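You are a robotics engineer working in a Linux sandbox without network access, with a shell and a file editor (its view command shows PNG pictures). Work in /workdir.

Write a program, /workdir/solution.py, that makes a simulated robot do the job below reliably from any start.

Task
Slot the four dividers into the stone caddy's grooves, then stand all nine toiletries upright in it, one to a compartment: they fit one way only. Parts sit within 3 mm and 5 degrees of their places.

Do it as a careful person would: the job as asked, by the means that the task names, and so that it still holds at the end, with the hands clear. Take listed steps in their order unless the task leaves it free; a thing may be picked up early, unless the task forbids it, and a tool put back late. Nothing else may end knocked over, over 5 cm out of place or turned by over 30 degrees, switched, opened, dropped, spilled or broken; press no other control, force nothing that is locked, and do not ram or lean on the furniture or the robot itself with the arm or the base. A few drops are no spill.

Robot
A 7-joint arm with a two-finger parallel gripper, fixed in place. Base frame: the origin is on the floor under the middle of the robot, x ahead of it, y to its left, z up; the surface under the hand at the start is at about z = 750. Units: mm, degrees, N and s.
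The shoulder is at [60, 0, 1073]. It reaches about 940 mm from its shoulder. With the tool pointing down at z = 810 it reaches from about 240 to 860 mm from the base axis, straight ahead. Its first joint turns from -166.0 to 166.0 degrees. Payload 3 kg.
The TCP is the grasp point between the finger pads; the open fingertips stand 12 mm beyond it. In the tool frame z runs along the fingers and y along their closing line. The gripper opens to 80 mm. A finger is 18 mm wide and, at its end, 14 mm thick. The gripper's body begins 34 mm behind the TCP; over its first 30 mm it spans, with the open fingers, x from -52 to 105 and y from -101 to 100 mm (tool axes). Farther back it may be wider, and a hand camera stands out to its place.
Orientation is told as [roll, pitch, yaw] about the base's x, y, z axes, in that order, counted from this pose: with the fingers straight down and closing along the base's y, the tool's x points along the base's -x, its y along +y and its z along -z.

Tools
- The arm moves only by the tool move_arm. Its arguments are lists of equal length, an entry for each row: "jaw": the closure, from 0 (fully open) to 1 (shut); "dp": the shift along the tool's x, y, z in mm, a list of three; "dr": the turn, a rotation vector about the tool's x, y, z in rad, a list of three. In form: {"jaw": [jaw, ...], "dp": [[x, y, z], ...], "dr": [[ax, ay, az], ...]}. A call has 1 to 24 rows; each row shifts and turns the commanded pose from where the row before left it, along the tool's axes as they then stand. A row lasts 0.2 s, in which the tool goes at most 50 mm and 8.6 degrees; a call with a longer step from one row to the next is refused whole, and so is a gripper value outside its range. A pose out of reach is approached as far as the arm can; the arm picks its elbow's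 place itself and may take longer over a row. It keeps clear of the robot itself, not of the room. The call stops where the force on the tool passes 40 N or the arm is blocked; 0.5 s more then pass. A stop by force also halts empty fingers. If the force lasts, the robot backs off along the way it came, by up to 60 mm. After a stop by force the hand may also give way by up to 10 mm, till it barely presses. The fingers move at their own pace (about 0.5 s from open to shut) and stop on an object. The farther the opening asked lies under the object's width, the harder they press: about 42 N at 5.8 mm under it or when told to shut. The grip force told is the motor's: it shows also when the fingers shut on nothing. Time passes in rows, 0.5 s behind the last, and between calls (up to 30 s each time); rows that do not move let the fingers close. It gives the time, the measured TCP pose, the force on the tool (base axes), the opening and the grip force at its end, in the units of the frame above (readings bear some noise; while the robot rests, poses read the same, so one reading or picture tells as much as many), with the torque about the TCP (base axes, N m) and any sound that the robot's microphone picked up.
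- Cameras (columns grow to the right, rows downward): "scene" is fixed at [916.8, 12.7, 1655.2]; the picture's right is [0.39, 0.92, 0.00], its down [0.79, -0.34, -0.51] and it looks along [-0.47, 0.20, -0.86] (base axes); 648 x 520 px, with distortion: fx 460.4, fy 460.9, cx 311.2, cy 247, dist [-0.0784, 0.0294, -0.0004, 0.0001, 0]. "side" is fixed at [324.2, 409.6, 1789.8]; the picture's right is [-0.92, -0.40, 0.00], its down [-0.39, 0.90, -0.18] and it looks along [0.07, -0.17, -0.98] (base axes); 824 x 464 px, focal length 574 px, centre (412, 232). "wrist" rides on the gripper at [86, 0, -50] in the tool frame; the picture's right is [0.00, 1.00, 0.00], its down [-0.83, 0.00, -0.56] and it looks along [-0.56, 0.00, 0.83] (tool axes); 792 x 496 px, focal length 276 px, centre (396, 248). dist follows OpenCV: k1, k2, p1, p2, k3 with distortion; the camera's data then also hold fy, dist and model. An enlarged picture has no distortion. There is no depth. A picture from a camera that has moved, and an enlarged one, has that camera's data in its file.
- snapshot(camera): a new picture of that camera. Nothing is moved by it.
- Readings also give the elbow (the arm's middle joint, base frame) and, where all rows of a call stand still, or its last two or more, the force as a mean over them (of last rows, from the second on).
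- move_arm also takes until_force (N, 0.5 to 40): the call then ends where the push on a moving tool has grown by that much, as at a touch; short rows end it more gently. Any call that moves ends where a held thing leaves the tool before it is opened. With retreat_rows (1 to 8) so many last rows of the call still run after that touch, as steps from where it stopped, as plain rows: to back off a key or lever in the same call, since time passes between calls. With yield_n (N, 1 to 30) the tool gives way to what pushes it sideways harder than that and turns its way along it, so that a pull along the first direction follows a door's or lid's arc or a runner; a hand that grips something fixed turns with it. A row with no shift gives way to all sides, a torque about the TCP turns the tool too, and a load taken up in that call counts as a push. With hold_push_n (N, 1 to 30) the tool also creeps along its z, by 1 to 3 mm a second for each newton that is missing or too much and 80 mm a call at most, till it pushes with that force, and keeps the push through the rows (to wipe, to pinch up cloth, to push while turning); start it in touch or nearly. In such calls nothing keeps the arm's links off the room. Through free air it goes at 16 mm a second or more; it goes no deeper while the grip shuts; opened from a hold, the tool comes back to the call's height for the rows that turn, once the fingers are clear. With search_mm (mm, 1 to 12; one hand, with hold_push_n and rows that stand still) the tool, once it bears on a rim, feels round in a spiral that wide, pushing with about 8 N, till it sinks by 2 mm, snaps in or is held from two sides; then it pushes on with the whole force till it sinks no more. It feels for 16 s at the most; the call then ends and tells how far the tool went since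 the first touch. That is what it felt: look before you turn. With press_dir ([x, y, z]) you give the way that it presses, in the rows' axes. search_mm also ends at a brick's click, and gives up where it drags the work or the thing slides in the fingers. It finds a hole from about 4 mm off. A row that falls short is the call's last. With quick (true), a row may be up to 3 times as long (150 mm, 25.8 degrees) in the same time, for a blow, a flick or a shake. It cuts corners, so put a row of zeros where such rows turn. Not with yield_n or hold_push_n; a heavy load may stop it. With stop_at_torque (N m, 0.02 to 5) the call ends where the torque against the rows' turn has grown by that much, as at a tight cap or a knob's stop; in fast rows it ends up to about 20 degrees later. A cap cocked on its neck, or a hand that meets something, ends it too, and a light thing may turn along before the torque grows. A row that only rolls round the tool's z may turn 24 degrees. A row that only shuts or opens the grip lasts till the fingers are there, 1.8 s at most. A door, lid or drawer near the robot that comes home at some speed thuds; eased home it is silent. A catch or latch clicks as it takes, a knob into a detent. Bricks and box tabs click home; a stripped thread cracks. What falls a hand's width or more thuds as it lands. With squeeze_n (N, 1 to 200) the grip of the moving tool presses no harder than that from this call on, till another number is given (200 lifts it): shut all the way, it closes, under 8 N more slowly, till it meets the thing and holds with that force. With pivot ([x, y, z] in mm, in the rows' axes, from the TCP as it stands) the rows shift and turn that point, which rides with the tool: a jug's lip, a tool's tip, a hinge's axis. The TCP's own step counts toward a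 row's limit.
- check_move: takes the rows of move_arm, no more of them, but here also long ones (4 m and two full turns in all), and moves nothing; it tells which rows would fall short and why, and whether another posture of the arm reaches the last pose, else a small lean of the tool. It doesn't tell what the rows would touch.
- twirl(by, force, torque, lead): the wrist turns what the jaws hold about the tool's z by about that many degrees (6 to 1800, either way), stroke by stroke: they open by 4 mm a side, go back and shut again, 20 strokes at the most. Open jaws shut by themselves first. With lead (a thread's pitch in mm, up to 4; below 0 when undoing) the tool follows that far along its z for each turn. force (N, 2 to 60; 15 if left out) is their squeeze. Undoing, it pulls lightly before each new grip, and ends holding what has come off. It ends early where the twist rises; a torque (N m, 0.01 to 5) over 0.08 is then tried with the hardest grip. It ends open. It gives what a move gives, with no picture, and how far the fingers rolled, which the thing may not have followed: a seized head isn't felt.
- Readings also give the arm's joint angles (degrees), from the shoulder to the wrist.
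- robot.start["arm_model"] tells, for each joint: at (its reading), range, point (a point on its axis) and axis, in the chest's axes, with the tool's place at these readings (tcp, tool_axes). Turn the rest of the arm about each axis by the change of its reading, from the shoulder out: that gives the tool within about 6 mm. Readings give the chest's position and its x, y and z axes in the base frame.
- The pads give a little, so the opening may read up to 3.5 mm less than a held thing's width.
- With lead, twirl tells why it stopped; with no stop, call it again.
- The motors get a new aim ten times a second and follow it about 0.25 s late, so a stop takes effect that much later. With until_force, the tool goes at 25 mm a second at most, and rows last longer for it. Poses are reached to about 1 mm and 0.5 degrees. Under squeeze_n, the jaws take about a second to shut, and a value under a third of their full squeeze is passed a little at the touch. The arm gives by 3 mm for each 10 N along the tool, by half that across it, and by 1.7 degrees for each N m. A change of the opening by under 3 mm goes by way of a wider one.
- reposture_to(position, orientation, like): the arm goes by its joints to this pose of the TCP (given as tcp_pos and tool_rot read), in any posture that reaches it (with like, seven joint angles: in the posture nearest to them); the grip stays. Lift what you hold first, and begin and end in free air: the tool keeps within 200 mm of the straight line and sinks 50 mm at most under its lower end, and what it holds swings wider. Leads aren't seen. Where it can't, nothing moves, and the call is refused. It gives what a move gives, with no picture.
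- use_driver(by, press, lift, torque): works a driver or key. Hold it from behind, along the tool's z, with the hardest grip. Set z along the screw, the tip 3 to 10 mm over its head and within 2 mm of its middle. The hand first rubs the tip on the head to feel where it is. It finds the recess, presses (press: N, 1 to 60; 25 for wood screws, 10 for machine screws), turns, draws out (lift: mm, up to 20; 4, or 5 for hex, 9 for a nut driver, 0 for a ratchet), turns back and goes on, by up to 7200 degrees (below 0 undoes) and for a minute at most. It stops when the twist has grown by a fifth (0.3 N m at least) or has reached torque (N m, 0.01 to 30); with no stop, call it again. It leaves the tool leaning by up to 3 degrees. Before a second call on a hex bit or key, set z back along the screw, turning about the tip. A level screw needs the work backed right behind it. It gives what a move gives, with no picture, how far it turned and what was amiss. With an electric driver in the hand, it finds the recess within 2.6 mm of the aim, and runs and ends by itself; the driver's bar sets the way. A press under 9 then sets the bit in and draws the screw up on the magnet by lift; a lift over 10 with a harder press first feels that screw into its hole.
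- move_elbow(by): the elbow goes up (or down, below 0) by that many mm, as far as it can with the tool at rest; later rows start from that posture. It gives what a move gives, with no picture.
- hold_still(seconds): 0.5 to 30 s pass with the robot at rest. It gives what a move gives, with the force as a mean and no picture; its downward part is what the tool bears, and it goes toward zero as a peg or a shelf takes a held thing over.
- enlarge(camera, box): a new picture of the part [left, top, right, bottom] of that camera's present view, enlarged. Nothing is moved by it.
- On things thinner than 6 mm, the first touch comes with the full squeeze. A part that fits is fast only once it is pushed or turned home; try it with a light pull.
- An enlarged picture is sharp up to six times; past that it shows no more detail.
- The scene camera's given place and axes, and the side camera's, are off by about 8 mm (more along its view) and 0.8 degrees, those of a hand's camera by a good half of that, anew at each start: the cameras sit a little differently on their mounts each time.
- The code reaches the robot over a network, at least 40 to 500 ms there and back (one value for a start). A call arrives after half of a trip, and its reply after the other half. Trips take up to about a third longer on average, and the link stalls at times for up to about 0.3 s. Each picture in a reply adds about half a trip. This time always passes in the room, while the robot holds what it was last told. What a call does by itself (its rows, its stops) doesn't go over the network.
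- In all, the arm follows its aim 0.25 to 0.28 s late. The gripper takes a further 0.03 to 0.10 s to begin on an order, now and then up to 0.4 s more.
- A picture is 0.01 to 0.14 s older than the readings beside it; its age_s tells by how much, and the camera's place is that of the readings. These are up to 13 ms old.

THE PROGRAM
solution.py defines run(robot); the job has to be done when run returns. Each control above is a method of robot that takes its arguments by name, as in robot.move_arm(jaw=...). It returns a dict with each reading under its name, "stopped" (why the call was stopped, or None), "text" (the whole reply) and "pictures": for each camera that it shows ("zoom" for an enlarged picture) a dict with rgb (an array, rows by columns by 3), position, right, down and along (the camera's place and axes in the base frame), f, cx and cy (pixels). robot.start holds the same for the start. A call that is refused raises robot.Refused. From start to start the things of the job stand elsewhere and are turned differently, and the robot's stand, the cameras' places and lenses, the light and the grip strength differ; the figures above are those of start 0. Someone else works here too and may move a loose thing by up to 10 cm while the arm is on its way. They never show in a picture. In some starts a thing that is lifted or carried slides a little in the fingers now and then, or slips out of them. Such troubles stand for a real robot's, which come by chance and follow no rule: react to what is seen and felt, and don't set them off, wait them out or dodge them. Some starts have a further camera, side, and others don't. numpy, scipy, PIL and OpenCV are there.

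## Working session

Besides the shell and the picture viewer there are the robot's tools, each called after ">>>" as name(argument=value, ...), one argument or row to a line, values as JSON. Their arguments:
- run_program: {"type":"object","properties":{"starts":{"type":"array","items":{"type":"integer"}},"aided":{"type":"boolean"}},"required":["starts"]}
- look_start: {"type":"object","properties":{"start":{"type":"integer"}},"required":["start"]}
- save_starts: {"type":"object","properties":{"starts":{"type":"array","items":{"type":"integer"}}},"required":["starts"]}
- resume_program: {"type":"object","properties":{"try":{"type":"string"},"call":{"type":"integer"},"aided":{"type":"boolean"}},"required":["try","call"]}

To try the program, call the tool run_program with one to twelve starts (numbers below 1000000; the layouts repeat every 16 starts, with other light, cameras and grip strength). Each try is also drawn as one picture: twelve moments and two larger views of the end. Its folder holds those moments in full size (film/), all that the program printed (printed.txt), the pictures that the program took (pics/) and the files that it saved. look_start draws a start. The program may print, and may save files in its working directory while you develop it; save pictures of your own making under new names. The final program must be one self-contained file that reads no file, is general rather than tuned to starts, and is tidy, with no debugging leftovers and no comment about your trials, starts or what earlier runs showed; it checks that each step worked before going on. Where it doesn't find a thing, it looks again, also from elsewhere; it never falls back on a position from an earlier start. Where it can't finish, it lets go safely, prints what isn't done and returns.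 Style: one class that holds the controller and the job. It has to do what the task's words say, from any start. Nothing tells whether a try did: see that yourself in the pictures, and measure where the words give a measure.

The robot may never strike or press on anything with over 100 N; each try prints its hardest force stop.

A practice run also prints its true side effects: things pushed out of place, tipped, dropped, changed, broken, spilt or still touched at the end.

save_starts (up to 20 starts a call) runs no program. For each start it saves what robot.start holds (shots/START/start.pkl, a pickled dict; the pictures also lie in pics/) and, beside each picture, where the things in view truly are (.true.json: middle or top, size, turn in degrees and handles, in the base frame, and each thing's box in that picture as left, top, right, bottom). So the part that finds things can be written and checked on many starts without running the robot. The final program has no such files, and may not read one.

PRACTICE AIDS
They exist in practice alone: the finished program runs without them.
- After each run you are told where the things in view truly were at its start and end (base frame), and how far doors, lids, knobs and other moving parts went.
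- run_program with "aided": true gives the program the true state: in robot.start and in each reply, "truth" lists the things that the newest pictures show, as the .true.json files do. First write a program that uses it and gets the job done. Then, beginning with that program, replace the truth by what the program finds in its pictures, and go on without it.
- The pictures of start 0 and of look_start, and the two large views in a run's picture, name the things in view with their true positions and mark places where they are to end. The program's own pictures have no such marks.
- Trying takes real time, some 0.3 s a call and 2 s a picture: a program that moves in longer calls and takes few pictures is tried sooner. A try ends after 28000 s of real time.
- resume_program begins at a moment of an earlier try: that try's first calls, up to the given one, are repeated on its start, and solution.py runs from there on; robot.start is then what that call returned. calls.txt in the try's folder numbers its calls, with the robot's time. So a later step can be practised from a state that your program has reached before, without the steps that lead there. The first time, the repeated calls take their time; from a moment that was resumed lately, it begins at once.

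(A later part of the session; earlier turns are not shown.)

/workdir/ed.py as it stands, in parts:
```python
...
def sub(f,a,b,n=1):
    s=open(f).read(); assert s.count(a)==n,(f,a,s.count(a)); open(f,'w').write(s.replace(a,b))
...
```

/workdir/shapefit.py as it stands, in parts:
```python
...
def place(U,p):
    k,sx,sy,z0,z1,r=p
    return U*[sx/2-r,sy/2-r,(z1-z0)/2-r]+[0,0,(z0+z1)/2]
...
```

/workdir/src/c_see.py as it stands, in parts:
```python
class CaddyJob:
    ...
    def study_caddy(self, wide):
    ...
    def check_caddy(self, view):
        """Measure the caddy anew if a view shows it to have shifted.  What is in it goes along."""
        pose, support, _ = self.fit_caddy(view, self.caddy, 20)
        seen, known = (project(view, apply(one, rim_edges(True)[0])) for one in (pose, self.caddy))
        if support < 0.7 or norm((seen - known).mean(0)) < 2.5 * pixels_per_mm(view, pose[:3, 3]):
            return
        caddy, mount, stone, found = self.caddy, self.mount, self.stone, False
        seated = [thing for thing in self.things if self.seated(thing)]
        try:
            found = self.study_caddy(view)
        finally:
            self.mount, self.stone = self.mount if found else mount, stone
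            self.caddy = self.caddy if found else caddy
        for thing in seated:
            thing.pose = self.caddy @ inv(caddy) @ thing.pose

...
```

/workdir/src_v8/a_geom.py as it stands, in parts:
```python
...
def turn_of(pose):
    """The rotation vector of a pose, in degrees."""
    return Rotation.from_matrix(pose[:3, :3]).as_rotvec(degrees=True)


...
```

```bash
cd /workdir; sed -n 1,168p src/c_see.py; sed -n 200,210p src/d_plan.py; grep -n "check_caddy" src/*.py
```

```text
class CaddyJob:
    """The robot's controller, its picture of the table, and the job."""

    def __init__(self, robot):
        self.robot = robot
        self.take_reply(robot.start)    # sets the tool's pose, the opening, force and torque
        self.aim, self.jaw = self.tool, 0.0     # as commanded
        self.trim = np.zeros(3)         # what the arm lacks of its aim, as learnt in short steps
        self.shoulder = (np.array(robot.start["chest position"], float)
                         + robot.start["arm_model"]["point"][0])
        self.mount = np.eye(4)          # the wrist camera's true pose, from its told pose
        self.stone = np.ones(3)         # the colour of the caddy's rim in that camera
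        self.caddy = None
        self.dividers, self.toiletries = make_dividers(), make_toiletries()
        self.things = self.dividers + self.toiletries
        self.racks = []                 # points on the racks that the dividers were found in
        self.waiting = []               # things for which the way is being cleared
        self.held = None                # the thing in the fingers
        self.hold = None                # its pose in the tool's frame
        self.sighting = None            # how it was last seen there

    # ------------------------------------------------------------ looking

    def picture(self, points=None):
        """A picture from the wrist, enlarged round the points if any are given."""
        if points is None:
            view = make_view(self.robot.snapshot(camera="wrist")["pictures"]["wrist"])
        else:
            wide = make_view(self.robot.start["pictures"]["wrist"])
            wide.camera = self.tool @ WRIST_CAMERA @ self.mount
            pixels = project(wide, points)
            middle = np.clip((pixels.min(0) + pixels.max(0)) / 2, 50, wide.size - 50)
            share = ((np.ptp(pixels, axis=0) + 40) / wide.size).max()
            half = wide.size * np.clip(share, 0.2, 1) / 2
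            corner = np.clip(middle - half, 0, wide.size - 2 * half)
            box = [int(value) for value in (*corner, *(corner + 2 * half))]
            view = make_view(self.robot.enlarge(camera="wrist", box=box)["pictures"]["zoom"])
        self.tool = view.told @ inv(WRIST_CAMERA)
        view.hand = [(self.tool, part) for part in fingers(self.width) + PALM[:1]]
        return self.calibrated(view)

    def calibrated(self, view):
        view.camera, view.stone, view.maps = view.told @ self.mount, self.stone, {}
        return view

    def look_from(self, eye, target, heading, points=None):
        """Picture the target from the eye's place, or as near to it as the arm gets."""
        yaw = bearing(target - self.shoulder) + heading
        ahead = apply(turn("z", -yaw), target - eye)
        tilt = np.clip(25 - np.degrees(np.arctan2(ahead[0], -ahead[2])), -25, 22)
        tool = placed(turn("z", yaw) @ turn("y", tilt) @ DOWN, WRIST_CAMERA[:3, 3], eye)
        self.travel(self.within_reach(tool, EASY_SPAN - 10))
        return self.picture(points)

    def look_round(self, target, points):
        """Close pictures of the points round a target, from four sides."""
        facing = bearing(target - self.shoulder)
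        return [self.look_from(target + apply(turn("z", facing + heading), (-back, 0, height)),
                               target, heading, points)
                for heading, back, height in ((-85, 140, 200), (0, -70, 250), (0, 140, 200),
                                              (85, 140, 200))]

    def overview(self, forward=-160.0, height=400.0, sweep=(0, -230, 230)):
        """Pictures that cover the board and the table round it."""
        self.set_opening(FULL_OPENING)
        views = []
        for x in sweep:
            eye = apply(self.caddy, (x, forward, height))
            target = apply(self.caddy, (x, forward + 70, 0))
            heading = bearing(self.caddy[:3, 1]) - bearing(target - self.shoulder)
            views.append(self.look_from(eye, target, wrapped(heading)))
        return views

    def fit_caddy(self, view, guess, radius):
        """The caddy as one view shows it within `radius` of a guess: pose, support, matches."""
        rims = [rim_edges(outer) for outer in (False, True)]
        screens = view.hand + [(thing.pose, part) for thing in self.toiletries
                               if thing.pose is not None for part in thing.parts]
        grey = cv2.GaussianBlur(np.log(view.rgb.mean(2) + 10), (0, 0),
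                                0.7 * pixels_per_mm(view, guess[:3, 3]))
        slope = np.hypot(*np.gradient(grey))
        slope = np.minimum(slope, np.percentile(slope, 97))
        slope = cv2.GaussianBlur(slope, (0, 0), pixels_per_mm(view, guess[:3, 3]))
        corners = np.vstack([rim[0] for rim in rims])[::4]
        grid = np.arange(-radius, radius + 1, 2.0)
        offsets, nearer = lattice(grid, grid, [0]), unit((view.camera - guess)[:3, 3])

        def search(pose):
            fit = sample(slope, project(view, apply(pose, corners) + offsets[:, None])).mean(1)
            return fit.max(), shift(offsets[fit.argmax()]) @ pose

        def matcher(pose, reach):
            matches = []
            for points, directions in rims if reach > 1 else rims[:1]:
                points, eye = apply(pose, points), view.camera[:3, 3]
                normals = unit(np.cross(directions @ pose[:3, :3].T, points - eye))
                clear = ~screened(eye, points, screens, 3.0)
                pixels = max(2, round(reach * pixels_per_mm(view, pose[:3, 3])))
                matches.append(match_edges(view, points[clear], normals[clear], pixels))
            return matches

        fits = []
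        for distance in range(-24, 25, 8):
            pose = max((search(shift(distance * nearer) @ guess @ turn("z", yaw))
                        for yaw in np.linspace(-radius / 5, radius / 5, 7)), key=by_merit)[1]
            fits.append(fit_pose(matcher, pose, apply(pose, (0, 0, RIM)), np.eye(3),
                                 (9, 9, 9, 1, 1, 5), (4, 3, 2, 1, 0.6)))
        return max(fits, key=lambda fit: fit[1])

    def calibrate(self, sightings):
        """Solve for the caddy's pose and the camera's mount from (pose, matches) of many views."""
        guess, drift, self.mount = self.caddy, np.zeros(10), np.eye(4)
        prior = np.diag(np.array([6, 6, 8, 0.6, 0.6, 0.6, 50, 50, 50, 10.0]) ** -2)
        for scale in (50, 20, 5, 2, 1, 0.7, 0.7, 0.7):
            rows = []
            for pose, match in sightings:
                camera = self.calibrated(match.view).camera
                points = apply(self.caddy @ inv(pose), match.points)
                miss, gradient = misses(match, points)
                swing = np.radians(np.cross(points - camera[:3, 3], gradient))
                twist = np.radians(np.cross(points - self.caddy[:3, 3], gradient))
                rows.append(np.c_[miss, -gradient @ camera[:3, :3], -swing @ camera[:3, :3],
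                                  gradient, twist[:, 2]])
            rows = np.vstack(rows)
            drift += robust_step(rows[:, 0], rows[:, 1:], scale, drift, prior)
            self.mount = shift(drift[:3]) @ spin(drift[3:6])
            self.caddy = shift(drift[6:9]) @ guess @ turn("z", drift[9])
        return np.median(np.abs(rows[:, 0]))

    def find_caddy(self):
        """Locate the caddy, and calibrate the wrist camera on it.  Tells if that worked."""
        views = [make_view(picture) for picture in self.robot.start["pictures"].values()]
        for attempt in range(6):
            self.mount, self.caddy = np.eye(4), board_guesses(views)[attempt % 3]
            try:
                views.append(self.overview(sweep=(0,))[0])
                if self.study_caddy(views[-1]):
                    return True
            except Exception as setback:
                print(f"Setback: {setback}.")
        return False

    def study_caddy(self, wide):
        pose, support, matches = max(
            (self.fit_caddy(wide, self.caddy @ turn("z", yaw), 40) for yaw in (0, 180)),
            key=lambda fit: fit[1])
        if support < 0.7:
            return False
        self.caddy = (shift(*pose[:2, 3], TABLE_Z + BOARD_THICKNESS)
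                      @ turn("z", bearing(pose[:3, 0])))
        sightings = [(pose, matches[0])]
        rim = apply(self.caddy, rim_edges(True)[0])
        target = apply(self.caddy, (0, 0, RIM))
        facing = bearing(target - self.shoulder)
        for heading, back, height in ((-80, 130, 190), (-75, 10, 250), (0, 150, 170),
                                      (0, 20, 240), (80, 130, 190), (85, 10, 250)):
            eye = target + apply(turn("z", facing + heading), (-back, 0, height))
            view = self.look_from(eye, target, heading, rim)
            pose, support, matches = self.fit_caddy(view, self.caddy, 20)
            if support > 0.78:
                sightings.append((pose, matches[0]))
        if len(sightings) < 5 or self.calibrate(sightings) > 0.6:
            return False
        band = apply(self.caddy, rim_edges(True)[0] * (0.96, 0.96, 1))
        self.stone = np.median(sample(wide.rgb, project(self.calibrated(wide), band)), 0)
        return True

            if other is not thing and other.name == thing.name and self.seated(other):
                seats = seats[norm(seats[:, :3, 3] - other.pose[:3, 3], axis=1) > 10]
        return seats

    def obstacles(self, thing):
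        """Points on everything but the thing.  `owners` index `movable`, and are below zero for
        what has to stay, such as the caddy and its dividers; `firm` marks all that is in its place."""
        others = [other for other in self.things if other is not thing and other.pose is not None]
        fixed = [apply(self.caddy, CADDY_SKIN), *self.racks]
        movable, clouds, firm = [], [], [True]
        for other in others:
src/c_see.py:169:    def check_caddy(self, view):
src/c_see.py:555:                self.check_caddy(views[0])
```

```bash
cd /workdir; cat src/e_job.py; cat build.sh
```

```text
    # ------------------------------------------------------------ handling

    def pick_up(self, move):
        """Take hold of a thing.  Returns False if a last look shows that something has changed."""
        thing = move.thing
        self.set_opening(FULL_OPENING)
        self.travel(thing.pose @ move.approach)
        if not self.review(thing):
            return False
        tool = thing.pose @ move.approach
        way_out = -pointing_down(tool[:3, 1])[:3, 2]
        depth = ((apply(thing.pose, thing.skin) - tool[:3, 3]) @ way_out).max()
        clear = shift((depth + 20) * way_out) @ tool
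        thing.fumbles.append(tool)
        self.set_opening(move.opening)
        self.follow([raised(clear, max(self.aim[2, 3] - clear[2, 3], 0))])
        if not (self.follow([clear], 15, until_force=6) and self.still_there(thing)
                and self.follow([shift(6 * way_out) @ tool], 15, until_force=6)):
            raise RuntimeError(f"the {thing.name} isn't clear to take where it was seen")
        self.trim, idle = np.zeros(3), None
        for distance in (4.2, 2.8, 1.4, 0):
            self.creep(shift(distance * way_out) @ tool)
            idle = self.wrench if idle is None else idle
            if (self.wrench - idle)[2] > 2:
                break
        self.set_opening(0)
        square_on = np.allclose(move.approach @ move.hold, np.eye(4), atol=0.01)
        misfit = abs(self.width - move.width + 1)
        if self.width < DIVIDER_THICKNESS / 2 or misfit > (3 if square_on else 7):
            thing.pose, thing.lost_at = None, thing.pose
            raise RuntimeError(f"the fingers didn't close on the {thing.name}")
        self.held = thing
        if not self.note_hold(move.hold, square_on):
            self.held, thing.pose, thing.lost_at = None, None, thing.pose
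            raise RuntimeError(f"the {thing.name} doesn't sit in the fingers as it should")
        thing.fumbles.clear()
        for other in self.things:
            other.doubted_at = None
        return True

    def lower(self, target):
        """Lower the held thing in short steps, giving way where it rubs, and stepping aside where
        it catches.  Tells if it has come to stand."""
        thing, aside = self.held, np.zeros(3)
        entry = RIM - FLOOR if self.ground(apply(target, thing.middle)) > self.caddy[2, 3] else 0

        def tool_at(height):
            return shift(aside + height * UP) @ target @ inv(self.hold)

        self.follow([tool_at(max(self.aim[2, 3] - tool_at(0)[2, 3], entry + 13))])
        if not self.follow([tool_at(entry + 12)], 10, until_force=6):
            return False
        self.trim, idle, hops = np.zeros(3), [], 0
        for height in (entry + 9.5, entry + 7, entry + 4.5):
            self.creep(tool_at(height))
            idle.append(self.wrench)
        while hops < 9:
            height -= 3 if 4.5 < height < entry - 5 else 1.4
            self.creep(tool_at(height))
            force, torque = np.split(self.wrench - np.median(idle, 0), 2)
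            sideways, points = force * (1, 1, 0), apply(thing.pose, thing.skin)
            foot = np.r_[points[:, :2].mean(0), points[:, 2].min()]
            tipping = np.cross(UP, torque - np.cross(foot - self.tool[:3, 3], force) / 1000)
            self.trim += 0.15 * sideways
            aside += 0.08 * sideways * (norm(sideways) > 0.8)
            left = thing.pose[2, 3] - target[2, 3]
            if force[2] < 2.2 + 0.3 * hops + 0.8 * norm(sideways) and norm(tipping) < 0.15:
                if height < -9:
                    return not entry and self.touch_down()
                continue
            centred = not thing.round or norm((thing.pose - target)[:2, 3]) < 1.6
            if not entry or (left < 2.5 and centred) or (left < 9 and hops > 3):
                return True
            hops += 1
            if left > 2.5:
                aside -= 0.7 * unit(tipping) * ramp(norm(tipping), 0.02, 0.07)
            if left > entry - 4 and hops > 2:
                aside += apply(turn("z", 137 * hops), (0.35 * hops, 0, 0))
            height = left + 2.5
            self.creep(tool_at(height))
        return False

    def set_down(self, move):
        """Carry the held thing to its target and let go of it there."""
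        thing, failures = self.held, 0
        for _ in range(6):
            self.travel(move.target @ inv(self.hold))
            edgewise = thing.notches and self.width > DIVIDER_HEIGHT / 2
            seen = self.check_hold(0.07 if failures or edgewise else 0.18)
            slide = self.hold @ inv(move.hold)
            swing = norm(turn_of(slide))
            if norm(slide[:3, 3]) > 4 or swing > 4 or (move.exact and not seen):
                move = self.plan(thing, self.present_grip(move.exact and seen and swing < 8))
                if move is None or move.blockers:
                    raise RuntimeError(f"the {thing.name} has shifted too far in the fingers")
            elif self.lower(move.target):
                if thing.notches and abs(move.target[2, 0]) > 0.9:
                    self.lean_on_caddy()
                self.let_go(move.target)
                return
            elif (failures := failures + 1) == 2:
                break
        raise RuntimeError(f"the {thing.name} doesn't go into its place")

    def lean_on_caddy(self):
        """Bring a divider that stands on end into touch with the rim.  Left to topple onto it, it
        would kick its foot out."""
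        face = unit(self.held.pose[:3, 1] * (1, 1, 0))
        inward = face * np.sign(face @ (self.caddy - self.held.pose)[:3, 3])
        self.follow([raised(self.aim, 3.5)])
        self.follow([shift(7 * inward) @ self.aim], 0.6, until_force=1.5)
        self.follow([raised(self.aim, -7)], 0.6, until_force=2)

    def let_go(self, target):
        """Open the fingers a little, rise, and see where the thing has come to rest."""
        thing, self.held = self.held, None
        thing.pose = target
        cost = self.crowding(self.tool, self.width + 2 * RELEASE_SLACK, self.obstacles(thing))[0]
        self.set_opening(self.width + 0.7 + RELEASE_SLACK * (2 if cost < 4 else 1))
        self.rise()
        self.set_opening(FULL_OPENING)
        merit, thing.pose = self.refit(thing, [self.picture(apply(target, thing.skin))], 3)
        askew = any(self.levelled(thing, pose) is None for pose in (target, thing.pose))
        if merit < CONFIRMED or askew:
            thing.pose, thing.lost_at = None, target
            self.study_closely(thing, target)

    def push(self, move):
        """Push a thing out of a tight place with the shut fingers, and see where it has got to."""
        thing, tool = move.thing, move.path[0]
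        thing.strokes.append(move.stroke)
        self.travel(tool)
        if not self.review(thing):
            return
        self.set_opening(move.opening)
        thing.pose, thing.lost_at = None, thing.pose
        if self.follow([tool], 15, until_force=6):
            self.follow(move.path[-1:], 5, until_force=12)
            thing.lost_at = shift((self.tool - tool)[:3, 3] * (1, 1, 0)) @ thing.lost_at
            self.follow([shift(-4 * unit(move.stroke)) @ self.aim])
        self.rise()
        self.set_opening(FULL_OPENING)
        self.study_closely(thing, thing.lost_at)

    def put_aside(self):
        """Put what is held down at a spare spot."""
        self.rise()
        self.check_hold()
        move = self.plan(self.held, self.present_grip(False))
        if move is not None and not move.blockers:
            self.set_down(move)

    def touch_down(self):
        """Sink slowly till the held thing or the hand meets something.  Tells if they did."""
        return not self.follow([raised(self.aim, TABLE_Z - self.aim[2, 3])], 2.5, until_force=3)

    def put_down_here(self):
        self.touch_down()
        self.let_go(self.held.pose)

    def withdraw(self):
        self.set_opening(max(self.width + RELEASE_SLACK, FULL_OPENING * (1 - self.jaw)))
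        self.rise()

    def attempt(self, step):
        """Take a step that may fail without more ado."""
        try:
            step()
        except Exception as setback:
            print(f"Setback: {setback}.")

    def recover(self):
        """After a setback: put down what is held, and get the hand clear."""
        for remedy in (self.put_aside, self.put_down_here, self.withdraw, self.withdraw):
            if (self.held is None) == (remedy == self.withdraw):
                self.attempt(remedy)

    # ------------------------------------------------------------ the job

    def advance(self, thing):
        """Make one move toward putting a thing in its place.  Tells if there was one to make."""
        if not thing.way_known and thing.notches:
            self.study_closely(thing, thing.pose)
        elif not thing.way_known and self.levelled(thing, thing.pose) is not None:
            self.study_label(thing)
        move = self.next_move(thing)
        if move is None:
            return False
        if move.stroke is not None:
            self.push(move)
        elif self.pick_up(move):
            self.set_down(move)
        return True

    def put_away(self, thing):
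        """Work on a thing till it is seen in its place.  Tells if it got there."""
        unsure, lost = False, 0
        for _ in range(24):
            if self.reply["time"] > TIME_ALLOWED:
                break
            try:
                if unsure or len(self.missing()) > lost:
                    self.survey()
                    unsure, lost = False, len(self.missing())
                if thing.pose is None or self.seated(thing) or not self.advance(thing):
                    break
            except Exception as setback:
                print(f"Setback: {setback}.")
                self.recover()
                unsure = True
        return self.seated(thing)

    def run(self):
        if not self.find_caddy():
            print("Not done: the caddy wasn't found.")
            return
        for _ in range(3):
            if all(self.put_away(thing) for thing in self.dividers):
                for thing in self.toiletries:
                    self.put_away(thing)
                self.attempt(self.inspect)
            if all(self.seated(thing) for thing in self.things):
                print("Done: four dividers and nine toiletries are in the caddy.")
                return
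        print("Not in the caddy:", ", ".join(t.name for t in self.things if not self.seated(t)))


def run(robot):
    CaddyJob(robot).run()
#!/bin/bash
# ./build.sh final | ./build.sh ["dict(divider=.3,toiletry=.3,seed=1)"]
cd /workdir; cat src/[a-z]_*.py > main.py
if [ "$1" = final ]; then cp main.py solution.py; else cat main.py dev_tail.py > solution.py; echo "CFG = ${1:-{\}}" >> solution.py; fi
```

```bash
cd /workdir; cp -r src src_v9; python3 - <<'E'
from ed import *
sub(D,'''        what has to stay, such as the caddy and its dividers; `firm` marks all that is in its place."""''','''        what has to stay, as the caddy and its dividers; `firm` marks all that is in its place."""''')
sub(C,"if support < 0.7 or norm((seen - known)","if support < 0.83 or norm((seen - known)")
sub(C,"            found = self.study_caddy(view)\n        finally:","            found = self.study_caddy(view) and norm(turn_of(self.caddy @ inv(caddy))) < 20\n        finally:")
E
sed -n 535,600p src/c_see.py; grep -n "def turn_of" -A6 src/a_geom.py; ./build.sh final; awk 'length>100' solution.py; python3 -m pyflakes solution.py 2>&1 | head; export OMP_NUM_THREADS=1; time python3 t_plan.py 0 1 | tail -20
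```

```text
                return False
        thing.pose, thing.doubted_at = None, thing.pose
        return True

    def confirm(self, thing, views, radius):
        merit, pose = self.refit(thing, views, radius)
        if merit > CONFIRMED:
            thing.pose = pose
        else:
            self.doubt(thing)

    def missing(self):
        return [thing for thing in self.things if thing.pose is None]

    def survey(self):
        """Look over the table: confirm the loose things that are known, and seek the others."""
        views = []
        for forward, height in ((-160, 400), (20, 380), (-90, 270)):
            views += self.overview(forward, height)
            if len(views) == 3:
                self.check_caddy(views[0])
            for thing in self.things:
                if (thing.pose is not None and not self.seated(thing)
                        and self.in_sight(thing, views) > 0.3):
                    self.confirm(thing, views, 6)
            for thing in reversed(self.missing()):
                if thing.lost_at is None and not thing.notches:
                    merit, pose = self.find_toiletry(thing, views)
                    if merit > FOUND:
                        self.adopt(thing, pose)
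            if self.missing_dividers():
                self.find_dividers(views)
            for thing in self.missing():
                if thing.lost_at is not None or thing.doubted_at is not None or len(views) > 3:
                    self.seek(thing, views)
            if not self.missing():
                return

    def inspect(self):
        """Look into the caddy from all round, and doubt the toiletries that aren't seen there."""
        seated = [thing for thing in self.toiletries if self.seated(thing)]
        views = self.look_round(apply(self.caddy, (0, 0, 2 * RIM)), None)
        for thing in seated:
            if self.fit_resting(thing, thing.pose, views)[0] < HINTED:
                self.doubt(thing)

    def review(self, thing):
        """Look again at a thing from above it.  Tells if it and its neighbours are as thought."""
        views, was = [self.picture()], apply(thing.pose, thing.middle)
        if self.in_sight(thing, views) > 0.15:
            self.confirm(thing, views, 12)
        for other in self.toiletries:
            if (other is not thing and other.pose is not None and not self.seated(other)
                    and norm(other.pose[:3, 3] - was) < 280 and self.in_sight(other, views) > 0.5
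                    and self.refit(other, views, 3)[0] < CONFIRMED and self.doubt(other)):
                return False
        return thing.pose is not None and norm(apply(thing.pose, thing.middle) - was) < 4

    def still_there(self, thing):
        """A last look at a thing, with the fingers just over it."""
        views = [self.picture()]
        merit = self.fit_thing(thing, thing.pose, views, (1,) * 6, (3, 2, 1))[0]
        return (merit > 0.7 * CONFIRMED or self.in_sight(thing, views) < 0.15
                or not self.doubt(thing))

    def fit_hold(self, hold, views, spread):
101:def turn_of(pose):
102-    """The rotation vector of a pose, in degrees."""
103-    return Rotation.from_matrix(pose[:3, :3]).as_rotvec(degrees=True)
104-
105-
106-def apply(pose, points):
107-    return np.asarray(points, float) @ pose[:3, :3].T + pose[:3, 3]
python3.13: No module named pyflakes
0 0 moves 14 6s worst 1.6 cotto->[ 315 -150] c30 t0/0 s529/542
1 0 moves 17 12s worst 2.7 talc ->[-350 -105] c31 t0/0 s600/428; long  c10 t10/10 s479/542; nail ->[-230   60] c31 t0/0 s539/576; short c13 t20/20 s442/606; rose ->[255 -44]L c95 t20/20 s699/577; rose ->[ 260 -110] c49 t38/52 s569/678
1 1 moves 17 11s worst 2.2 talc ->[-350 -105] c31 t0/0 s600/428; long  c10 t10/10 s479/542; nail ->[-230   60] c31 t0/0 s539/576; short c13 t20/20 s442/606; rose ->[191 -44]L c95 t20/20 s697/614; rose ->[ 260 -110] c48 t45/45 s673/666
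real	0m29.615s
user	0m29.085s
sys	0m0.473s
```

>>> run_program(
  starts=[200,201,202,203],
  aided=false,
)

```text
start 200: the program ran to its end; ended at 1417 s after 711 calls; force stops 1, the hardest at 40 N; side effects: none; picture: runs/027_start200/film.png
truly, at the start (base frame, mm): long divider middle [160.0, 481.0, 774.0], turned 0.0 degrees; short divider middle [360.0, 481.0, 774.0], turned 180.0 degrees; long divider middle [360.0, 523.0, 774.0], turned 180.0 degrees; short divider middle [160.0, 523.0, 774.0], turned 0.0 degrees; cold cream jar middle [425.0, 572.0, 784.0], turned -155.0 degrees; lip balm middle [-86.0, 478.0, 782.0], turned 77.0 degrees; soap carton middle [19.0, 608.0, 794.0], turned -99.0 degrees; cotton bud box middle [527.0, 649.0, 799.0], turned -164.0 degrees; nail polish middle [430.0, 645.0, 799.0], turned -85.0 degrees; scent bottle middle [2.0, 532.0, 804.0], turned -56.0 degrees; rose water bottle middle [412.0, 802.0, 762.0], turned 160.0 degrees; talc tin middle [90.0, 662.0, 816.0], turned -177.0 degrees; hair oil bottle middle [32.0, 459.0, 819.0], turned 81.0 degrees
truly, at the end (base frame, mm): long divider middle [260.0, 610.0, 784.0], turned 0.0 degrees; short divider middle [299.0, 645.0, 784.0], turned 90.0 degrees; long divider middle [260.0, 654.0, 784.0], turned 0.0 degrees; short divider middle [235.0, 645.0, 784.0], turned 90.0 degrees; cold cream jar middle [267.0, 683.0, 794.0], turned -144.0 degrees; lip balm middle [317.0, 594.0, 801.0], turned 37.0 degrees; soap carton middle [318.0, 684.0, 804.0], turned -180.0 degrees; cotton bud box middle [210.0, 683.0, 809.0], turned 179.0 degrees; nail polish middle [317.0, 632.0, 809.0], turned 0.0 degrees; scent bottle middle [210.0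, 594.0, 814.0], turned 0.0 degrees; rose water bottle middle [267.0, 594.0, 820.0], turned 1.0 degrees; talc tin middle [267.0, 632.0, 826.0], turned 180.0 degrees; hair oil bottle middle [209.0, 632.0, 829.0], turned 65.0 degrees; stone caddy middle [260.0, 645.0, 779.0], turned 0.0 degrees; black work board middle [260.0, 595.0, 760.0], turned 0.0 degrees; kettle lid middle [203.0, 991.0, 925.0], turned 77.0 degrees
Setback: the nail polish slipped out of the fingers.
Done: four dividers and nine toiletries are in the caddy.

start 201: the program ran to its end; ended at 1095 s after 698 calls; force stops 0; side effects: none; picture: runs/027_start201/film.png
truly, at the start (base frame, mm): long divider middle [418.0, 263.0, 774.0], turned -45.0 degrees; short divider middle [559.0, 121.0, 774.0], turned 135.0 degrees; long divider middle [589.0, 151.0, 774.0], turned 135.0 degrees; short divider middle [447.0, 292.0, 774.0], turned -45.0 degrees; cold cream jar middle [696.0, 26.0, 784.0], turned -51.0 degrees; lip balm middle [349.0, 533.0, 763.0], turned 39.0 degrees; soap carton middle [438.0, 375.0, 794.0], turned 139.0 degrees; cotton bud box middle [760.0, 193.0, 799.0], turned -163.0 degrees; nail polish middle [820.0, 149.0, 799.0], turned 1.0 degrees; scent bottle middle [322.0, 379.0, 804.0], turned 104.0 degrees; rose water bottle middle [695.0, 433.0, 801.0], turned -28.0 degrees; talc tin middle [553.0, 423.0, 816.0], turned -134.0 degrees; hair oil bottle middle [419.0, 439.0, 819.0], turned 73.0 degrees; black work board middle [569.0, 272.0, 760.0], turned -45.0 degrees; stone caddy middle [604.0, 308.0, 779.0], turned -45.0 degrees; cutlery drawer middle [539.0, 377.0, 638.0], slid to 0.0 (shut 0.0, open 310.0)
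truly, at the end (base frame, mm): long divider middle [580.0, 283.0, 784.0], turned -45.0 degrees; short divider middle [632.0, 280.0, 784.0], turned 45.0 degrees; long divider middle [611.0, 314.0, 784.0], turned -45.0 degrees; short divider middle [587.0, 326.0, 784.0], turned 45.0 degrees; cold cream jar middle [636.0, 330.0, 794.0], turned -35.0 degrees; lip balm middle [609.0, 232.0, 801.0], turned 169.0 degrees; soap carton middle [672.0, 295.0, 804.0], turned 135.0 degrees; cotton bud box middle [596.0, 371.0, 809.0], turned 135.0 degrees; nail polish middle [636.0, 258.0, 809.0], turned -46.0 degrees; scent bottle middle [533.0, 307.0, 814.0], turned 136.0 degrees; rose water bottle middle [575.0, 267.0, 820.0], turned -46.0 degrees; talc tin middle [600.0, 293.0, 826.0], turned -46.0 degrees; hair oil bottle middle [561.0, 335.0, 829.0], turned 60.0 degrees; stone caddy middle [605.0, 308.0, 779.0], turned -45.0 degrees; black work board middle [569.0, 273.0, 760.0], turned -45.0 degrees; kettle lid middle [809.0, 593.0, 925.0], turned 32.0 degrees
truly, parts that move: cutlery drawer slides from 0 (shut) to 310 (open) mm: 0 at the start, 0 to 0 on the way, 0 at the end
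Done: four dividers and nine toiletries are in the caddy.

start 202: the program ran to its end; ended at 1091 s after 709 calls; force stops 0; side effects: none; picture: runs/027_start202/film.png
truly, at the start (base frame, mm): long divider middle [559.0, 333.0, 774.0], turned -45.0 degrees; short divider middle [701.0, 192.0, 774.0], turned 135.0 degrees; long divider middle [730.0, 221.0, 774.0], turned 135.0 degrees; short divider middle [589.0, 363.0, 774.0], turned -45.0 degrees; cold cream jar middle [826.0, 134.0, 784.0], turned 70.0 degrees; lip balm middle [501.0, 434.0, 791.0], turned -17.0 degrees; soap carton middle [612.0, 563.0, 794.0], turned 17.0 degrees; cotton bud box middle [924.0, 59.0, 790.0], turned 58.0 degrees; nail polish middle [932.0, 256.0, 799.0], turned -153.0 degrees; scent bottle middle [517.0, 523.0, 804.0], turned 71.0 degrees; rose water bottle middle [787.0, 529.0, 801.0], turned 118.0 degrees; talc tin middle [591.0, 468.0, 816.0], turned 99.0 degrees; hair oil bottle middle [408.0, 540.0, 810.0], turned -169.0 degrees
truly, at the end (base frame, mm): long divider middle [721.0, 354.0, 784.0], turned -45.0 degrees; short divider middle [773.0, 351.0, 784.0], turned 45.0 degrees; long divider middle [752.0, 385.0, 784.0], turned -45.0 degrees; short divider middle [728.0, 396.0, 784.0], turned 45.0 degrees; cold cream jar middle [778.0, 400.0, 794.0], turned 87.0 degrees; lip balm middle [751.0, 303.0, 801.0], turned -37.0 degrees; soap carton middle [813.0, 365.0, 804.0], turned -45.0 degrees; cotton bud box middle [737.0, 440.0, 809.0], turned 135.0 degrees; nail polish middle [776.0, 329.0, 809.0], turned -44.0 degrees; scent bottle middle [675.0, 378.0, 814.0], turned 135.0 degrees; rose water bottle middle [715.0, 338.0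, 820.0], turned -45.0 degrees; talc tin middle [742.0, 364.0, 826.0], turned 135.0 degrees; hair oil bottle middle [701.0, 405.0, 829.0], turned 163.0 degrees; stone caddy middle [746.0, 379.0, 779.0], turned -45.0 degrees; black work board middle [711.0, 343.0, 760.0], turned -45.0 degrees; kettle lid middle [950.0, 664.0, 925.0], turned 32.0 degrees
truly, parts that move: cutlery drawer slides from 0 (shut) to 310 (open) mm: 0 at the start, 0 to 0 on the way, 0 at the end
Setback: the arm didn't get there (None).
Done: four dividers and nine toiletries are in the caddy.

start 203: the program ran to its end; ended at 1266 s after 764 calls; force stops 0; side effects: none; picture: runs/027_start203/film.png
truly, at the start (base frame, mm): long divider middle [453.0, 227.0, 774.0], turned -45.0 degrees; short divider middle [595.0, 86.0, 774.0], turned 135.0 degrees; long divider middle [624.0, 115.0, 774.0], turned 135.0 degrees; short divider middle [483.0, 257.0, 774.0], turned -45.0 degrees; cold cream jar middle [720.0, 160.0, 784.0], turned 102.0 degrees; lip balm middle [374.0, 309.0, 791.0], turned -152.0 degrees; soap carton middle [507.0, 316.0, 794.0], turned 108.0 degrees; cotton bud box middle [824.0, 116.0, 799.0], turned -173.0 degrees; nail polish middle [807.0, -36.0, 790.0], turned 69.0 degrees; scent bottle middle [515.0, 398.0, 804.0], turned -140.0 degrees; rose water bottle middle [688.0, 426.0, 801.0], turned 0.0 degrees; talc tin middle [307.0, 433.0, 807.0], turned 35.0 degrees; hair oil bottle middle [332.0, 510.0, 768.0], turned -134.0 degrees; black work board middle [605.0, 237.0, 760.0], turned -45.0 degrees; stone caddy middle [640.0, 272.0, 779.0], turned -45.0 degrees
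truly, at the end (base frame, mm): long divider middle [616.0, 248.0, 784.0], turned -45.0 degrees; short divider middle [668.0, 245.0, 784.0], turned 45.0 degrees; long divider middle [646.0, 279.0, 784.0], turned -45.0 degrees; short divider middle [623.0, 290.0, 784.0], turned 45.0 degrees; cold cream jar middle [672.0, 294.0, 794.0], turned 119.0 degrees; lip balm middle [645.0, 197.0, 801.0], turned -170.0 degrees; soap carton middle [708.0, 258.0, 804.0], turned 135.0 degrees; cotton bud box middle [632.0, 334.0, 809.0], turned 135.0 degrees; nail polish middle [671.0, 223.0, 809.0], turned 135.0 degrees; scent bottle middle [569.0, 272.0, 814.0], turned 134.0 degrees; rose water bottle middle [609.0, 231.0, 820.0], turned -47.0 degrees; talc tin middle [637.0, 259.0, 826.0], turned -45.0 degrees; hair oil bottle middle [596.0, 298.0, 829.0], turned -81.0 degrees; stone caddy middle [640.0, 272.0, 779.0], turned -45.0 degrees; black work board middle [605.0, 237.0, 760.0], turned -45.0 degrees; kettle lid middle [844.0, 558.0, 925.0], turned 32.0 degrees
truly, parts that move: cutlery drawer slides from 0 (shut) to 310 (open) mm: 0 at the start, 0 to 0 on the way, 0 at the end
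Setback: the soap carton slipped out of the fingers.
Setback: the cotton bud box slipped out of the fingers.
Done: four dividers and nine toiletries are in the caddy.
```

```bash
cd /workdir; cat chk.py; ls runs/027_start202; python3 chk.py 027 2>&1 | tail
```

```text
import sys,re,numpy as np
S={'cold':(7,38),'lip ':(57,-51),'soap':(57,38),'cott':(-50,38),'nail':(57,-13),'scen':(-50,-51),'rose':(7,-51),'talc':(7,-13),'hair':(-50,-13)}
rows={k:[] for k in S}
for r in sys.argv[1:]:
    last={}
    for l in open(f'runs/{r}/out.txt'):
        m=re.search(r'refit (.{4}).*? (\d\.\d\d) \[([^\]]*)\] tilt (\S+) yaw (\S+)',l)
        if m and m[1] in S:
            p=np.array(m[3].split(),float)
            if np.linalg.norm(p[:2]-S[m[1]])<6: last[m[1]]='%.1f'%np.linalg.norm(p[:2]-S[m[1]])
    for k in S: rows[k].append(last.get(k,'-'))
for k in S: print(k,*rows[k])
calls.txt
film
film.png
pics
printed.txt
solution.py
Traceback (most recent call last):
  File "/workdir/chk.py", line 6, in <module>
    for l in open(f'runs/{r}/out.txt'):
             ~~~~^^^^^^^^^^^^^^^^^^^^^
FileNotFoundError: [Errno 2] No such file or directory: 'runs/027/out.txt'
```

View /workdir/runs/027_start202/film.png

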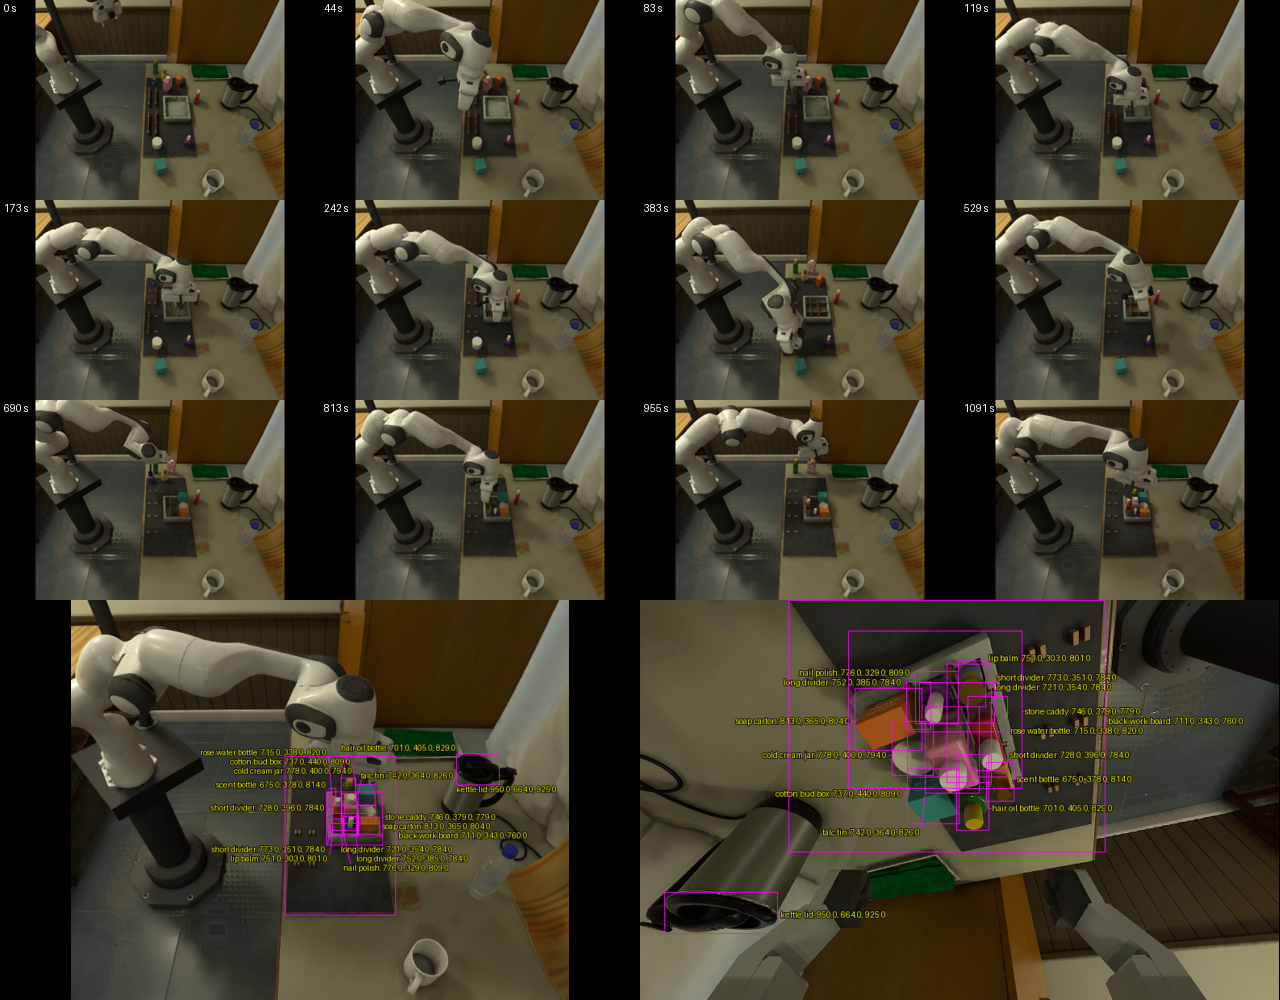

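```bash
cd /workdir; cat > ends.py <<'E'
import sys,re,numpy as np
S={'cold':(7,38,794),'lip ':(57,-51,801),'soap':(57,38,804),'cott':(-50,38,809),'nail':(57,-13,809),'scen':(-50,-51,814),'rose':(7,-51,820),'talc':(7,-13,826),'hair':(-50,-13,829)}
DV={'long':[(0,-35,784),(0,9,784)],'shor':[(-25,0,784),(39,0,784)]}
for l in sys.stdin:
    if ':' not in l: continue
    tag,l=l.split(':',1)
    T=[(m[0].strip(),np.array(m[1].split(','),float),float(m[2])) for m in re.findall(r'([a-z ]+?) \[([^\]]*)\] (-?[\d.]+)',l)]
    c=[t for t in T if t[0].startswith('caddy')][0]; a=np.radians(c[2]); R=np.array([[np.cos(a),np.sin(a)],[-np.sin(a),np.cos(a)]])
    out=[]
    for n,p,y in T:
        k=(n+' ')[:4]
        if k=='cadd': continue
        q=np.r_[R@(p-c[1])[:2],p[2]]
        d=min(np.linalg.norm(q-s) for s in DV.get(k,[S.get(k)]))
        ang=abs((y-c[2]+45)%90-45) if k not in('cold','lip ','hair') else 0
        out.append('%s %.1f/%d'%(k,d,ang))
    print(tag,*out)
E
python3 ends.py <<'E'
200: long [260,610,784] 0; short [299,645,784] 90; long [260,654,784] 0; short [235,645,784] 90; cold [267,683,794] 0; lip [317,594,801] 0; soap [318,684,804] -180; cott [210,683,809] 179; nail [317,632,809] 0; scen [210,594,814] 0; rose [267,594,820] 1; talc [267,632,826] 180; hair [209,632,829] 65; caddy [260,645,779] 0
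201: long [580,283,784] -45; short [632,280,784] 45; long [611,314,784] -45; short [587,326,784] 45; cold [636,330,794] 0; lip [609,232,801] 0; soap [672,295,804] 135; cott [596,371,809] 135; nail [636,258,809] -46; scen [533,307,814] 136; rose [575,267,820] -46; talc [600,293,826] -46; hair [561,335,829] 0; caddy [605,308,779] -45
202: long [721,354,784] -45; short [773,351,784] 45; long [752,385,784] -45; short [728,396,784] 45; cold [778,400,794] 0; lip [751,303,801] 0; soap [813,365,804] -45; cott [737,440,809] 135; nail [776,329,809] -44; scen [675,378,814] 135; rose [715,338,820] -45; talc [742,364,826] 135; hair [701,405,829] 0; caddy [746,379,779] -45
203: long [616,248,784] -45; short [668,245,784] 45; long [646,279,784] -45; short [623,290,784] 45; cold [672,294,794] 0; lip [645,197,801] 0; soap [708,258,804] 135; cott [632,334,809] 135; nail [671,223,809] 135; scen [569,272,814] 134; rose [609,231,820] -47; talc [637,259,826] -45; hair [596,298,829] 0; caddy [640,272,779] -45
E
grep -n "didn't get there" -B22 -A3 src/d_plan.py | head -90; head -5 runs/027_start202/calls.txt; cat runs/027_start202/printed.txt
```

```text
200 long 0.0/0 shor 0.0/0 long 0.0/0 shor 0.0/0 cold 0.0/0 lip  0.0/0 soap 1.4/0 cott 0.0/1 nail 0.0/0 scen 0.0/0 rose 0.0/1 talc 0.0/0 hair 1.0/0
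201 long 0.4/0 shor 0.7/0 long 0.5/0 shor 0.5/0 cold 0.8/0 lip  0.4/0 soap 0.5/0 cott 0.9/0 nail 0.5/1 scen 0.7/1 rose 1.1/1 talc 1.1/1 hair 1.0/0
202 long 0.4/0 shor 0.7/0 long 0.5/0 shor 0.8/0 cold 0.9/0 lip  0.8/0 soap 0.6/0 cott 1.3/0 nail 1.2/1 scen 0.5/0 rose 0.1/0 talc 0.9/0 hair 0.5/0
203 long 1.1/0 shor 0.7/0 long 0.7/0 shor 0.8/0 cold 0.2/0 lip  1.6/0 soap 1.0/0 cott 0.5/0 nail 0.5/0 scen 0.8/1 rose 0.1/2 talc 1.7/0 hair 0.6/0
26-            start = path[-1]
27-            stride, swing = pose[:3, 3] - start[:3, 3], turn_of(inv(start) @ pose)
28-            count = int(np.ceil(max(norm(stride) / step, norm(swing) / 8.3) - 1e-3))
29-            path += [shift(stride * k / count) @ start @ spin(swing * k / count)
30-                     for k in range(1, count + 1)]
31-        if len(path) > 1 and not guard:
32-            path += path[-1:] * 3       # rows that stand still, in which the arm catches up
33-        for first in range(0, len(path) - 1, 24):
34-            stretch = path[first:first + 25]
35-            rows = [inv(a) @ b for a, b in zip(stretch, stretch[1:])]
36-            self.take_reply(self.robot.move_arm(
37-                jaw=[self.jaw] * len(rows), dp=[row[:3, 3].tolist() for row in rows],
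38-                dr=[np.radians(turn_of(row)).tolist() for row in rows], **guard))
39-            error, stopped = inv(stretch[-1]) @ self.tool, self.reply["stopped"]
40-            astray = norm(error[:3, 3]) > 12 or norm(turn_of(error)) > 5
41-            self.aim = self.tool if stopped or astray else stretch[-1]
42-            self.check_grip()
43-            if stopped and guard:
44-                way = unit((stretch[-1] - stretch[0])[:3, 3])
45-                self.aim = shift(way * (way @ (self.tool - stretch[0])[:3, 3])) @ stretch[0]
46-                return False
47-            if stopped or astray:
48:                raise RuntimeError(f"the arm didn't get there ({stopped})")
49-        return True
50-
51-    def creep(self, tool):
1 10.8 s move_arm
2 10.8 s snapshot
3 16.4 s move_arm
4 16.4 s enlarge
5 18.9 s move_arm
Setback: the arm didn't get there (None).
Done: four dividers and nine toiletries are in the caddy.
```

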